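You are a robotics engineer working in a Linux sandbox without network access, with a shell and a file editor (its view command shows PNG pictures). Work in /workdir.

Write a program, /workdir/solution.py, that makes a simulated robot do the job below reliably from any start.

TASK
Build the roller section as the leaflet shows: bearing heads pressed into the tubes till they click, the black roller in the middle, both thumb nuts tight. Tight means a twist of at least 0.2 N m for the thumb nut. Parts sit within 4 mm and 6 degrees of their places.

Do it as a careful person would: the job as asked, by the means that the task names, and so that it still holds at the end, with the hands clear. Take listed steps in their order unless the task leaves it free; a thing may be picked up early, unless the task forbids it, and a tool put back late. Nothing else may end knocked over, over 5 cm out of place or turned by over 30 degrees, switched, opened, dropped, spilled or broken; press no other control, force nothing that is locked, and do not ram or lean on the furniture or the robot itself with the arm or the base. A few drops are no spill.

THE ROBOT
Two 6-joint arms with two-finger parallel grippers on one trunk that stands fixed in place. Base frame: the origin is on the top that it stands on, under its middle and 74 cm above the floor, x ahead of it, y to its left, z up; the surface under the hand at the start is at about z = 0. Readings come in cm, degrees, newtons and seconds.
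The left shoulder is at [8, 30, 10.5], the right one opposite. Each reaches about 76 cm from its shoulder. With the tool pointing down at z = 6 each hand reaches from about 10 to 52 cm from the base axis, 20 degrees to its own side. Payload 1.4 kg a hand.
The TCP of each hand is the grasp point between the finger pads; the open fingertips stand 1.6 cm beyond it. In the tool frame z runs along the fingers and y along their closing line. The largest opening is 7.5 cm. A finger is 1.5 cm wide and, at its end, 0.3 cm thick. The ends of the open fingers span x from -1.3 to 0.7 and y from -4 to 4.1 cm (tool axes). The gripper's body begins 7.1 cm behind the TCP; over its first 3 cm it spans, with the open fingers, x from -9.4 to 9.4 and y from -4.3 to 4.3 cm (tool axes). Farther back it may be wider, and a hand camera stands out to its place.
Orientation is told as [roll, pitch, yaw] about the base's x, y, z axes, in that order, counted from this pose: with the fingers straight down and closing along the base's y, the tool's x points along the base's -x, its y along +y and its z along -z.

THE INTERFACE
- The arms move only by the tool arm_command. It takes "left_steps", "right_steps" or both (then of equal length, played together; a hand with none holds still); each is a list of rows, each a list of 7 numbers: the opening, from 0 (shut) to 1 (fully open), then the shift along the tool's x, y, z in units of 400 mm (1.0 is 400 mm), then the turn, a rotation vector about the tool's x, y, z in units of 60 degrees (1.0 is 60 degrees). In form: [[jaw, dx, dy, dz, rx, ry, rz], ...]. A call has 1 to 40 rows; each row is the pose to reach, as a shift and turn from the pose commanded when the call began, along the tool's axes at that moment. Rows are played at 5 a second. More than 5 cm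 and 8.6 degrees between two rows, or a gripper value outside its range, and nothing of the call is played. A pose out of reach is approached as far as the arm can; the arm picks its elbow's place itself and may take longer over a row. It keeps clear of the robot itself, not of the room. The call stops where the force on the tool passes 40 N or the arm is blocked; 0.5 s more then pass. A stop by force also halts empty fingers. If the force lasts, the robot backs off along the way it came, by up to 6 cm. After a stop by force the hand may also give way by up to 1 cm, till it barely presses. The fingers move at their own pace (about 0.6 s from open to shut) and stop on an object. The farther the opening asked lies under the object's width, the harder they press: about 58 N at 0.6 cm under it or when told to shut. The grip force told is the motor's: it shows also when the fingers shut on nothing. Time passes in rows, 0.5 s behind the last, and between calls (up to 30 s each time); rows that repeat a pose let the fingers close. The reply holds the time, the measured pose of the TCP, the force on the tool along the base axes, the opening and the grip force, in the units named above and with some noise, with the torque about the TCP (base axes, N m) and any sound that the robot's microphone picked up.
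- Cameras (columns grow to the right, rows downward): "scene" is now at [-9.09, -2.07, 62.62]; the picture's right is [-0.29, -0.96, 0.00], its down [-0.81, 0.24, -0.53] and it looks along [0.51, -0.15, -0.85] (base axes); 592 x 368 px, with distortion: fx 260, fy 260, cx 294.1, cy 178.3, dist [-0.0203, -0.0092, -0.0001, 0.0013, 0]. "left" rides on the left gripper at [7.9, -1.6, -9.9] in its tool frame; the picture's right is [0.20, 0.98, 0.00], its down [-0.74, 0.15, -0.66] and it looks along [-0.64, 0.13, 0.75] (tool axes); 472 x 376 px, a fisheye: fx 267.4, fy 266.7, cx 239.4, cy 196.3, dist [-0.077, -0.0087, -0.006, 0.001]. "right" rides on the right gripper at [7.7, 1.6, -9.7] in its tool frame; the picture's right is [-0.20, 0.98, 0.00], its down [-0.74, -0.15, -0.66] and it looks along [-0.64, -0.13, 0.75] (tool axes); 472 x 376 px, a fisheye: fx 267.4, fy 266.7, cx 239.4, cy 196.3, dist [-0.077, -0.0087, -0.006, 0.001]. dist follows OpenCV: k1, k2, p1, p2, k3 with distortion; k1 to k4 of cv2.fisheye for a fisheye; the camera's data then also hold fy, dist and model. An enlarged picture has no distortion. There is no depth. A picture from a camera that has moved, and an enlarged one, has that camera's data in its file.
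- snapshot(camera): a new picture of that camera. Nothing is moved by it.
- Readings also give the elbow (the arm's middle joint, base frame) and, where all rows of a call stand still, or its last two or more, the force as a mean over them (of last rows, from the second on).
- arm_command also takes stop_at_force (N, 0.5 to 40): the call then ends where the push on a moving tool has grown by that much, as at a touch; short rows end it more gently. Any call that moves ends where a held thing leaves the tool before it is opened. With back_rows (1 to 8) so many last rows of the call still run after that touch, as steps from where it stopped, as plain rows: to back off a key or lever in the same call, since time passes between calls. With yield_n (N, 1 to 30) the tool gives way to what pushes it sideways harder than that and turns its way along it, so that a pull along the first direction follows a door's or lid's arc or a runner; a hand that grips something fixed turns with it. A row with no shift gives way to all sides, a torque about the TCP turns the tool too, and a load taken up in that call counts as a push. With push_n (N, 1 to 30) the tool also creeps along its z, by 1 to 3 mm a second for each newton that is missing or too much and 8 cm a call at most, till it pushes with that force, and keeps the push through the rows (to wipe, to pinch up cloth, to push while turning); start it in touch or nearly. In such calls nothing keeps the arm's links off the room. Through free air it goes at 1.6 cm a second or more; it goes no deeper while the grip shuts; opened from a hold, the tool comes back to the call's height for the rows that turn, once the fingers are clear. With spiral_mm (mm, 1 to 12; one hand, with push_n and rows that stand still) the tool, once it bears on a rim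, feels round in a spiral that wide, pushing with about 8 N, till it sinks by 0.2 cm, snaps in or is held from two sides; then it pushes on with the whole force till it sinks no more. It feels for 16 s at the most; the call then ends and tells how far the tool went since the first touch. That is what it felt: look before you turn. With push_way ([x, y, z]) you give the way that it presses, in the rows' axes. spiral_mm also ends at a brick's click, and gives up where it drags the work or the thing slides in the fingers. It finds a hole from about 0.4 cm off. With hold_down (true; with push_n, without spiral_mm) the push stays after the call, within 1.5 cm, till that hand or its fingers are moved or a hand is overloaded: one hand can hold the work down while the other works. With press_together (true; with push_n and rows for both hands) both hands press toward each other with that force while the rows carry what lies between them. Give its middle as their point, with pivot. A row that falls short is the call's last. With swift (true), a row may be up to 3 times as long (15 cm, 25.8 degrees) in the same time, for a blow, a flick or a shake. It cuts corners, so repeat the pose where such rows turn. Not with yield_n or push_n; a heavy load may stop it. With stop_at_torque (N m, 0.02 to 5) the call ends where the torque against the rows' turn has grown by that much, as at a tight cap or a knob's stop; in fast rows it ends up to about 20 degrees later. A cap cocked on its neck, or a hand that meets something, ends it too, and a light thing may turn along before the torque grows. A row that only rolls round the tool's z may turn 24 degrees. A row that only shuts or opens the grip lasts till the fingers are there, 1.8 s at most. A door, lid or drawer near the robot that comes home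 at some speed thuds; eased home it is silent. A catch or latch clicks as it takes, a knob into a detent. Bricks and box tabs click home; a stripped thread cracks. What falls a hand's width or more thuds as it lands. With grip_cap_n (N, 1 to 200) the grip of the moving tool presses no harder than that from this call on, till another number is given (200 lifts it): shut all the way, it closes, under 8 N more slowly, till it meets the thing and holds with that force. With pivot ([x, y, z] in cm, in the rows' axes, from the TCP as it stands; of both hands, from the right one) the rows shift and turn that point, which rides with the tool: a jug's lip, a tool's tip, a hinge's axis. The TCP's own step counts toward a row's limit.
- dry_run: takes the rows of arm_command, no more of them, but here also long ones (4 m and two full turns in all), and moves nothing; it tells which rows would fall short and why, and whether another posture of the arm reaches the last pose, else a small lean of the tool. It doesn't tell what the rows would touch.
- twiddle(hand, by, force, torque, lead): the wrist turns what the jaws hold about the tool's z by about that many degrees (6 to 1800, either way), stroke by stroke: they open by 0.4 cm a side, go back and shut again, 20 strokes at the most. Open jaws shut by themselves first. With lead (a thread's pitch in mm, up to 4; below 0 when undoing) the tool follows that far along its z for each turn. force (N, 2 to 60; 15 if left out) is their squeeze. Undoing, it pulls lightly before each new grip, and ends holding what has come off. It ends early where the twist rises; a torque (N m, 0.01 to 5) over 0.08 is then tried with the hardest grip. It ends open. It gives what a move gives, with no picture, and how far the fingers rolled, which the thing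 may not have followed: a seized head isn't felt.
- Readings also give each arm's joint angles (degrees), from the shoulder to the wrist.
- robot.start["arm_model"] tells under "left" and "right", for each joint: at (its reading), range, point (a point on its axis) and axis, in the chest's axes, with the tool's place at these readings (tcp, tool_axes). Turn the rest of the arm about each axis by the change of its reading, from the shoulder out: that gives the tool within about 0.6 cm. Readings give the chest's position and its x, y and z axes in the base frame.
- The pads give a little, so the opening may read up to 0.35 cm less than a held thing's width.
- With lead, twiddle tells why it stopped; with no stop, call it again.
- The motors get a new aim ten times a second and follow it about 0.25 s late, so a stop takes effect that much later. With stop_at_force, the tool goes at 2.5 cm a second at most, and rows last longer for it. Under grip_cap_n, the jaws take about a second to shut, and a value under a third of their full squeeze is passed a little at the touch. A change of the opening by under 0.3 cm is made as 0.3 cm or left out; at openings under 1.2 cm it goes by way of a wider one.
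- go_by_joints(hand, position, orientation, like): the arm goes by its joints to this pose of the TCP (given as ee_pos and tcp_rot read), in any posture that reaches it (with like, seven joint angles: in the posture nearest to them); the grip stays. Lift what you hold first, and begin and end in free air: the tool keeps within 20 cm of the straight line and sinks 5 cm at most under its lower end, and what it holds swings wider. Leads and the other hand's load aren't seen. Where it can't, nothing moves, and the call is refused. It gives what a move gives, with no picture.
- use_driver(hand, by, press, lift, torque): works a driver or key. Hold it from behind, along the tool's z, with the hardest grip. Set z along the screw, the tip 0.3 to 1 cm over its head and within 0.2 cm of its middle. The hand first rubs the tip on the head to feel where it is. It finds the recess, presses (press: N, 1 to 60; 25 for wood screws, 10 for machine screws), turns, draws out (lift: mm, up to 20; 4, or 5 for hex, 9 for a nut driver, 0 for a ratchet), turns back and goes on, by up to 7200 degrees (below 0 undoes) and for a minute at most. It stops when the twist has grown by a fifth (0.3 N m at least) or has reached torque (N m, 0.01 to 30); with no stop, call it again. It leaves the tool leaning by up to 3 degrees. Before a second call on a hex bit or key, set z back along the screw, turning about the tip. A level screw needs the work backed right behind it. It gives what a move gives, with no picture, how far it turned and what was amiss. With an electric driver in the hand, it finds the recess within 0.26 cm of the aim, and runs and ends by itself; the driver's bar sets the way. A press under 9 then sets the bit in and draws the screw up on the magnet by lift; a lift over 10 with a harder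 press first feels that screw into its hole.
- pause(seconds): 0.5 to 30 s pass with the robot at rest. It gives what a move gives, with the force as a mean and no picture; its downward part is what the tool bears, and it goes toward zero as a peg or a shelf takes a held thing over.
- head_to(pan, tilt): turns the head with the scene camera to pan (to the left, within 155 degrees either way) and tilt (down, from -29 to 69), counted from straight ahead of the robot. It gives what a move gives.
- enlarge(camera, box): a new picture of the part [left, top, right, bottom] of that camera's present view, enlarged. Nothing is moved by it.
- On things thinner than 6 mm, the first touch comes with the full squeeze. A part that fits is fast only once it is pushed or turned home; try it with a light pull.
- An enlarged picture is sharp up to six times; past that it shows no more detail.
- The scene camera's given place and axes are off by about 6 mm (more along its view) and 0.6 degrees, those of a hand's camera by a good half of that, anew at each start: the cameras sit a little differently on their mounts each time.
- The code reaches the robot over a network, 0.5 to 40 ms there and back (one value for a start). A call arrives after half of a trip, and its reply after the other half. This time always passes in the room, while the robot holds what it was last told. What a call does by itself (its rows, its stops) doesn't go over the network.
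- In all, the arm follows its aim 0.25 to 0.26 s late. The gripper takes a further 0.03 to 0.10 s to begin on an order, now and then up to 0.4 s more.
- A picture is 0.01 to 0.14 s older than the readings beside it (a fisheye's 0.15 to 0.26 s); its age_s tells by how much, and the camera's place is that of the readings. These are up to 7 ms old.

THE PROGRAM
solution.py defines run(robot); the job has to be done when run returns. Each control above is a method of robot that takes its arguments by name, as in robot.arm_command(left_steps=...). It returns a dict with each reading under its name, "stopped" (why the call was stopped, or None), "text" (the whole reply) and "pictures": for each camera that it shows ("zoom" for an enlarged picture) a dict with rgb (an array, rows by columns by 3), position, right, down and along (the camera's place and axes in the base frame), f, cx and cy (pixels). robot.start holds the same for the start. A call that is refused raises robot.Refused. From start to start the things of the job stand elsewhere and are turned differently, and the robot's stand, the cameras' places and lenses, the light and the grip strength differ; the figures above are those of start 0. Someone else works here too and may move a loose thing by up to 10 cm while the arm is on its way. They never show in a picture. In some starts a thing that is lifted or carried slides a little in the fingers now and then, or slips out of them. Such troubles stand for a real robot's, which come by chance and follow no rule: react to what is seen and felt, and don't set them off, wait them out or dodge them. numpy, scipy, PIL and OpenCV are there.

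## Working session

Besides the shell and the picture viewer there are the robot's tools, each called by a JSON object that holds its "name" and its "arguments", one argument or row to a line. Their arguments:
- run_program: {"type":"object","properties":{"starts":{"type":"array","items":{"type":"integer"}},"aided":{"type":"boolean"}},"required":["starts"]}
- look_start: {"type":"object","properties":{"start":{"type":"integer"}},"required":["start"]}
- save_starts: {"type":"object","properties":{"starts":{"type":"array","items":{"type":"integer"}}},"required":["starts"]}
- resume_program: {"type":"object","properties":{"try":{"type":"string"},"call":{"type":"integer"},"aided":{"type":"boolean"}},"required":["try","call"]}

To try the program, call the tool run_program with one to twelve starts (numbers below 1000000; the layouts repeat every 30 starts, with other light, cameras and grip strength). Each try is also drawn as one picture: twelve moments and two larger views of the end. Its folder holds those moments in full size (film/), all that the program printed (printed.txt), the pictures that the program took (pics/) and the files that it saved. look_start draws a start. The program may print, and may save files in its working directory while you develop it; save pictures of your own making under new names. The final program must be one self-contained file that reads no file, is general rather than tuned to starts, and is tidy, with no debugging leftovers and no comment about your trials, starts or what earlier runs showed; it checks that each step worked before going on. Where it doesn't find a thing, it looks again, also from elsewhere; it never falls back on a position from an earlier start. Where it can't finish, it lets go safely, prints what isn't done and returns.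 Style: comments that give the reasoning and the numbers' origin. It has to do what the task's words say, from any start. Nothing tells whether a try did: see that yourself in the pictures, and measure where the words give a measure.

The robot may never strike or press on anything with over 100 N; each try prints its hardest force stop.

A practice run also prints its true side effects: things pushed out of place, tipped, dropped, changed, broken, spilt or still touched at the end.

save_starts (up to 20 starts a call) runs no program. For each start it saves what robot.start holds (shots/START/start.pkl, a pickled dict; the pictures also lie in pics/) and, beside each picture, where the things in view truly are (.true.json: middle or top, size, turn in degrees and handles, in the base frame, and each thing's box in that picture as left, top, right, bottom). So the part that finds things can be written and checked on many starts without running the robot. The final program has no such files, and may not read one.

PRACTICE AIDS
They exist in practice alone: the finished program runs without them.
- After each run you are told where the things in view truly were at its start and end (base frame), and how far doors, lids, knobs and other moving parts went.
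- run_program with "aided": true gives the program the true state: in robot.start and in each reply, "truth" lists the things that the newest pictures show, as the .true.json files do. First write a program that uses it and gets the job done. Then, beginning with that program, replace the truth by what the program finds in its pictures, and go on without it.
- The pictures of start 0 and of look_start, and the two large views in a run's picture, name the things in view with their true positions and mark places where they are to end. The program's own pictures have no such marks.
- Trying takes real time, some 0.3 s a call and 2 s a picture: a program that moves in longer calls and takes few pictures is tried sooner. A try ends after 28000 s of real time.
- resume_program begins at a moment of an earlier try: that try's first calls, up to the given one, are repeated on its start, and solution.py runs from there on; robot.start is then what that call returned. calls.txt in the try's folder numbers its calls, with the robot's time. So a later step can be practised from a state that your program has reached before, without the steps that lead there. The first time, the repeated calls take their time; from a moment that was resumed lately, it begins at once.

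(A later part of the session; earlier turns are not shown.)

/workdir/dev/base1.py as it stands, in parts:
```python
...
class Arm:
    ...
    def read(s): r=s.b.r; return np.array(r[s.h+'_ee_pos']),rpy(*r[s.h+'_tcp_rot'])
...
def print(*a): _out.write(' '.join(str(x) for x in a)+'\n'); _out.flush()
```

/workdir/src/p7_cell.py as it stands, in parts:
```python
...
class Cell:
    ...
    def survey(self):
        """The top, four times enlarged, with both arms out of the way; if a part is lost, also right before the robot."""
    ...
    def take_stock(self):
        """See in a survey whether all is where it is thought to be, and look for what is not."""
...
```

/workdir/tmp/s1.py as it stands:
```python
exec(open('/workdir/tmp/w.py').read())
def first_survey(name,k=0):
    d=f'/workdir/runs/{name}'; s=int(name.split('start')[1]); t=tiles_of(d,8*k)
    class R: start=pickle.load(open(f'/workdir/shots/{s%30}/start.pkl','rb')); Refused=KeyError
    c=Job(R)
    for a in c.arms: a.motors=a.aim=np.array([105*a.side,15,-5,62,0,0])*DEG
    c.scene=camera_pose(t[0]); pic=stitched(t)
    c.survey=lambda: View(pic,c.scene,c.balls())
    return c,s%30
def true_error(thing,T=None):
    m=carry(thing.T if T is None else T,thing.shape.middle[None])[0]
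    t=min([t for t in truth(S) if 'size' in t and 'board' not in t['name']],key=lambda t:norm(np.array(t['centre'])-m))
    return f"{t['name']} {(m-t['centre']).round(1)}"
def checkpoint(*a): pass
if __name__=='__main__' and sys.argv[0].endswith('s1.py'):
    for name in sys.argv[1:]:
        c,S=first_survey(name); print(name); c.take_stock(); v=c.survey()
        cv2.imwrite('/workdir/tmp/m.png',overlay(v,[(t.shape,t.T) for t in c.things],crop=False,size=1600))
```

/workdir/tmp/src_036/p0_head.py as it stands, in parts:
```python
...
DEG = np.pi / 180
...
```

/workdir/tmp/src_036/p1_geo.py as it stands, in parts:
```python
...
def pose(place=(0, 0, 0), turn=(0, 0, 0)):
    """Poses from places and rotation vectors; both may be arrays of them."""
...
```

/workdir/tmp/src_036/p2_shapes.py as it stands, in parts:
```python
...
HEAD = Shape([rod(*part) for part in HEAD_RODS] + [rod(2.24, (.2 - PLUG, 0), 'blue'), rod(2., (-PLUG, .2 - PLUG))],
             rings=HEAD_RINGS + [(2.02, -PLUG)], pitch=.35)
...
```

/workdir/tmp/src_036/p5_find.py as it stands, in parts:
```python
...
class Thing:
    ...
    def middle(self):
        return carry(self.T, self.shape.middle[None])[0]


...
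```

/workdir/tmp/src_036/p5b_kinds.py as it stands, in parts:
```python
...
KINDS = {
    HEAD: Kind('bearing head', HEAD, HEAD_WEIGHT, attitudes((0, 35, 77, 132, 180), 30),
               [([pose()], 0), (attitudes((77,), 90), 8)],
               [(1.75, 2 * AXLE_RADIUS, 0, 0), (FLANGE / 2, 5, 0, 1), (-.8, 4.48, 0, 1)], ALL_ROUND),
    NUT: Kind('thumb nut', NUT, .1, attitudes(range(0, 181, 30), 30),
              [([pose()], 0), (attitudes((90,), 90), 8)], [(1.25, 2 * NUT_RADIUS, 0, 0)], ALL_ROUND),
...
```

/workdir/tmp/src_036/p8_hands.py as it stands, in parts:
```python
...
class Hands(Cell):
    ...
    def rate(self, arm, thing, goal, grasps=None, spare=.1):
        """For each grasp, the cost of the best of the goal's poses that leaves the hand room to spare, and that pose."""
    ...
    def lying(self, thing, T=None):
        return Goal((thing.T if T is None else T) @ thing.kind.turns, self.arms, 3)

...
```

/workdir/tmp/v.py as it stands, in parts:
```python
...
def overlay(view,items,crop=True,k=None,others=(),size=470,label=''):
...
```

View /workdir/tmp/m.png

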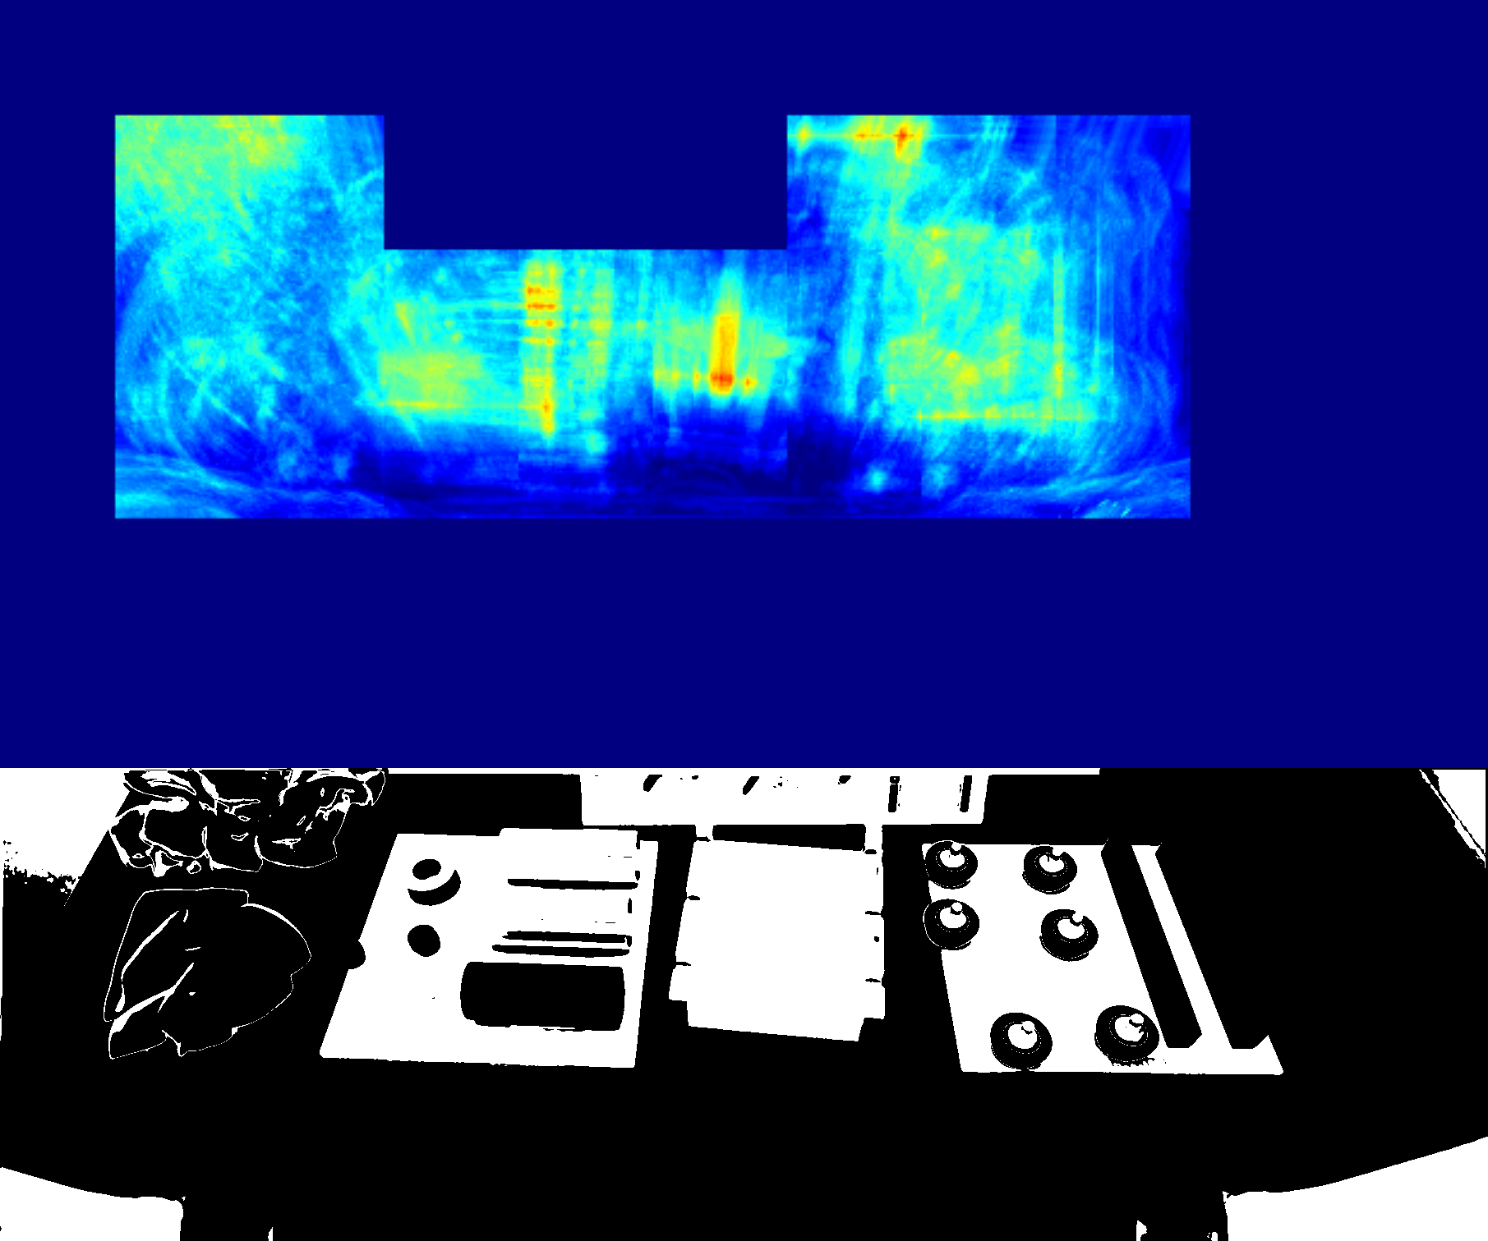

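```bash
cd /workdir; cat > tmp/s3.py <<'EOF'
import sys; NAME=sys.argv[1]; sys.argv=['x']
exec(open('/workdir/tmp/s1.py').read())
c,S=first_survey(NAME); c.take_stock(); v=c.survey()
cv2.imwrite(f'/workdir/tmp/m{S}.png',overlay(v,[(t.shape,t.T) for t in c.things],crop=False,size=1600))
print('leaflet',c.leaflet.T[:3,3], 'limits',c.left.read.limits/DEG, c.left.read.links, c.right.read.foot[:3,3])
print('missing',[KINDS[s].name if s in KINDS else '?' for s in c.missing])
if S==23: c.things.append(Thing(HEAD,pose((15.7,-34.5,2.6))))
for t in c.things:
    if t.kind:
        r={a.hand:c.rate(a,t,c.lying(t))[0] for a in c.arms}
        print(t.name,t.middle(),{h:(round(float(k.min()),1),int(np.isfinite(k).sum())) for h,k in r.items()})
c.survey=None; c.robot=None
EOF
OMP_NUM_THREADS=1 python tmp/s3.py 037_start23 > tmp/a.txt 2>&1 & OMP_NUM_THREADS=1 python tmp/s3.py 037_start29 > tmp/b.txt 2>&1; wait; cat tmp/a.txt tmp/b.txt; python -c "
import cv2,numpy as np
a,b=cv2.imread('/workdir/tmp/m23.png'),cv2.imread('/workdir/tmp/m29.png'); cv2.imwrite('/workdir/tmp/m.png',np.vstack([a,b]))"
```

```text
frame 1.12 [27.32 -6.42  0.16] [ 0.99 -0.13 -0.  ]
found frame 1.11 [33.36 27.36  2.63] 
found black tube 1.33 [20.03 14.07  3.51] rubber roller tube [ 0.2  0.1 -0.2]
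found steel tube 1.24 [28.06 14.07  3.51] steel roller tube [ 0.3  0.1 -0.2]
found steel tube 1.21 [36.16 14.06  3.44] steel roller tube [ 0.4  0.1 -0.3]
found side guide 1.29 [ 27.92 -40.5    3.2 ] side guide [-0.1  0.2  0.8]
found side guide 1.21 [ 23.81 -48.24   2.78] side guide [ 0.2 -0.1  0.4]
found bearing head 1.20 [ 22.95 -24.27   2.73] bearing head [ 0.4 -0.3 -0.4]
found bearing head 1.20 [ 13.48 -23.06   2.76] bearing head [ 0.2 -0.1  0.1]
found bearing head 1.15 [ 28.57 -33.93   2.75] bearing head [ 0.6 -0.4 -0.4]
found bearing head 1.15 [ 36.78 -26.08   2.56] bearing head [ 0.8 -0.4 -0.5]
found bearing head 1.14 [ 36.73 -33.97   2.71] bearing head [ 0.7 -0.5 -0.4]
found bearing head 1.08 [ 15.92 -34.68   3.18] bearing head [  2.6 -11.7   0.5]
found thumb nut 1.28 [36.15 23.62  1.98] thumb nut [ 0.1  0.  -0.1]
found thumb nut 1.26 [27.37 27.27  2.05] thumb nut [ 0.1 -0.  -0. ]
found frame 1.14 [ 27.74 -35.59   0.83] 
found frame 1.13 [27.81 19.63  0.11] 
leaflet [44.31 -6.98 -0.07] limits [[-173.  148.]
 [ -88.  118.]
 [ -88.   85.]
 [ -88.   88.]
 [ -88.   88.]
 [-118.  118.]] [[ 2.    0.   10.5 ]
 [-0.01 -0.   26.41]
 [24.5  -0.    6.  ]
 [ 7.4   0.    0.  ]
 [16.64 -0.   -4.4 ]] [  5.99 -30.     0.  ]
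missing []
black tube [20.   14.68  3.77] {'left': (0.3, 68), 'right': (0.3, 25)}
steel tube [28.02 14.68  3.76] {'left': (0.3, 64), 'right': (0.6, 19)}
steel tube [36.1  14.67  3.72] {'left': (0.4, 72), 'right': (0.8, 14)}
side guide [ 28.14 -40.15   2.48] {'left': (inf, 0), 'right': (1.5, 181)}
side guide [ 23.75 -47.56   2.47] {'left': (inf, 0), 'right': (1.7, 440)}
bearing head [ 22.64 -23.43   3.14] {'left': (0.8, 8), 'right': (0.8, 21)}
bearing head [ 13.43 -22.42   2.68] {'left': (1.5, 15), 'right': (2.7, 10)}
bearing head [ 28.16 -32.96   3.12] {'left': (2.6, 2), 'right': (0.8, 20)}
bearing head [ 36.22 -25.15   3.12] {'left': (1.6, 4), 'right': (0.8, 20)}
bearing head [ 36.21 -32.98   3.12] {'left': (inf, 0), 'right': (0.8, 20)}
bearing head [ 15.83 -33.97   3.1 ] {'left': (inf, 0), 'right': (inf, 0)}
thumb nut [36.26 24.33  2.13] {'left': (2.1, 14), 'right': (inf, 0)}
thumb nut [27.53 28.05  2.12] {'left': (1.6, 30), 'right': (inf, 0)}
bearing head [ 15.7  -34.5    3.08] {'left': (inf, 0), 'right': (inf, 0)}
frame 1.16 [27.84 -6.44 -0.93] [ 1.    0.02 -0.  ]
found frame 1.23 [34.35 27.14  2.58] 
found black tube 1.30 [20.68 14.76  2.81] rubber roller tube [ 0.3  0.3 -0.9]
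found steel tube 1.24 [36.69 13.93  2.81] steel roller tube [ 0.4  0.2 -0.9]
found steel tube 1.24 [28.72 14.36  2.72] steel roller tube [ 0.4  0.3 -1. ]
found side guide 1.34 [ 36.07 -45.54   1.48] side guide [ 0.1  0.5 -0.9]
found side guide 1.30 [ 26.54 -39.47   1.64] side guide [ 0.   0.5 -0.8]
found bearing head 1.20 [ 16.2  -23.11   1.88] bearing head [ 0.3  0.2 -1.2]
found bearing head 1.18 [ 19.25 -32.23   1.78] bearing head [ 0.3  0.2 -1.3]
found bearing head 1.18 [ 27.72 -24.85   1.76] bearing head [ 0.4  0.1 -1.3]
found bearing head 1.17 [ 37.18 -24.54   1.78] bearing head [ 0.5  0.2 -1.3]
found bearing head 1.15 [ 27.28 -32.66   1.75] bearing head [ 0.4  0.1 -1.4]
found bearing head 1.14 [ 38.81 -32.96   1.75] bearing head [ 0.4  0.1 -1.3]
found thumb nut 1.21 [24.58 34.58  1.12] thumb nut [-0.2 -0.2  0.2]
found thumb nut 1.21 [21.75 25.12  1.59] thumb nut [ 0.1  0.1 -0.5]
found frame 1.10 [28.64 19.91 -0.34] 
found frame 1.02 [ 26.6  -34.54  -0.68] 
leaflet [45.24 -6.05  0.45] limits [[-173.  148.]
 [ -88.  118.]
 [ -88.   85.]
 [ -88.   88.]
 [ -88.   88.]
 [-118.  118.]] [[ 2.   -0.   10.5 ]
 [ 0.   -0.   26.4 ]
 [24.5   0.    6.  ]
 [ 7.4   0.    0.  ]
 [16.63 -0.   -4.4 ]] [  6.01 -30.     0.  ]
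missing []
black tube [20.74 14.38  3.76] {'left': (0.3, 71), 'right': (0.3, 24)}
steel tube [36.78 13.56  3.75] {'left': (0.4, 73), 'right': (0.7, 13)}
steel tube [28.76 13.97  3.73] {'left': (0.4, 65), 'right': (0.6, 21)}
side guide [ 36.42 -46.17   2.43] {'left': (inf, 0), 'right': (1.1, 209)}
side guide [ 26.84 -40.09   2.51] {'left': (inf, 0), 'right': (1.5, 163)}
bearing head [ 16.26 -23.45   3.09] {'left': (0.8, 8), 'right': (1.9, 10)}
bearing head [ 19.28 -32.54   3.09] {'left': (1.1, 4), 'right': (0.9, 14)}
bearing head [ 27.69 -25.14   3.12] {'left': (1.0, 6), 'right': (0.8, 18)}
bearing head [ 37.16 -24.85   3.1 ] {'left': (1.2, 4), 'right': (0.8, 20)}
bearing head [ 27.28 -32.95   3.11] {'left': (2.1, 2), 'right': (0.8, 20)}
bearing head [ 38.82 -33.27   3.08] {'left': (inf, 0), 'right': (0.8, 20)}
thumb nut [24.95 34.49  1.39] {'left': (1.9, 29), 'right': (inf, 0)}
thumb nut [21.98 24.87  2.14] {'left': (1.5, 27), 'right': (3.0, 5)}
```

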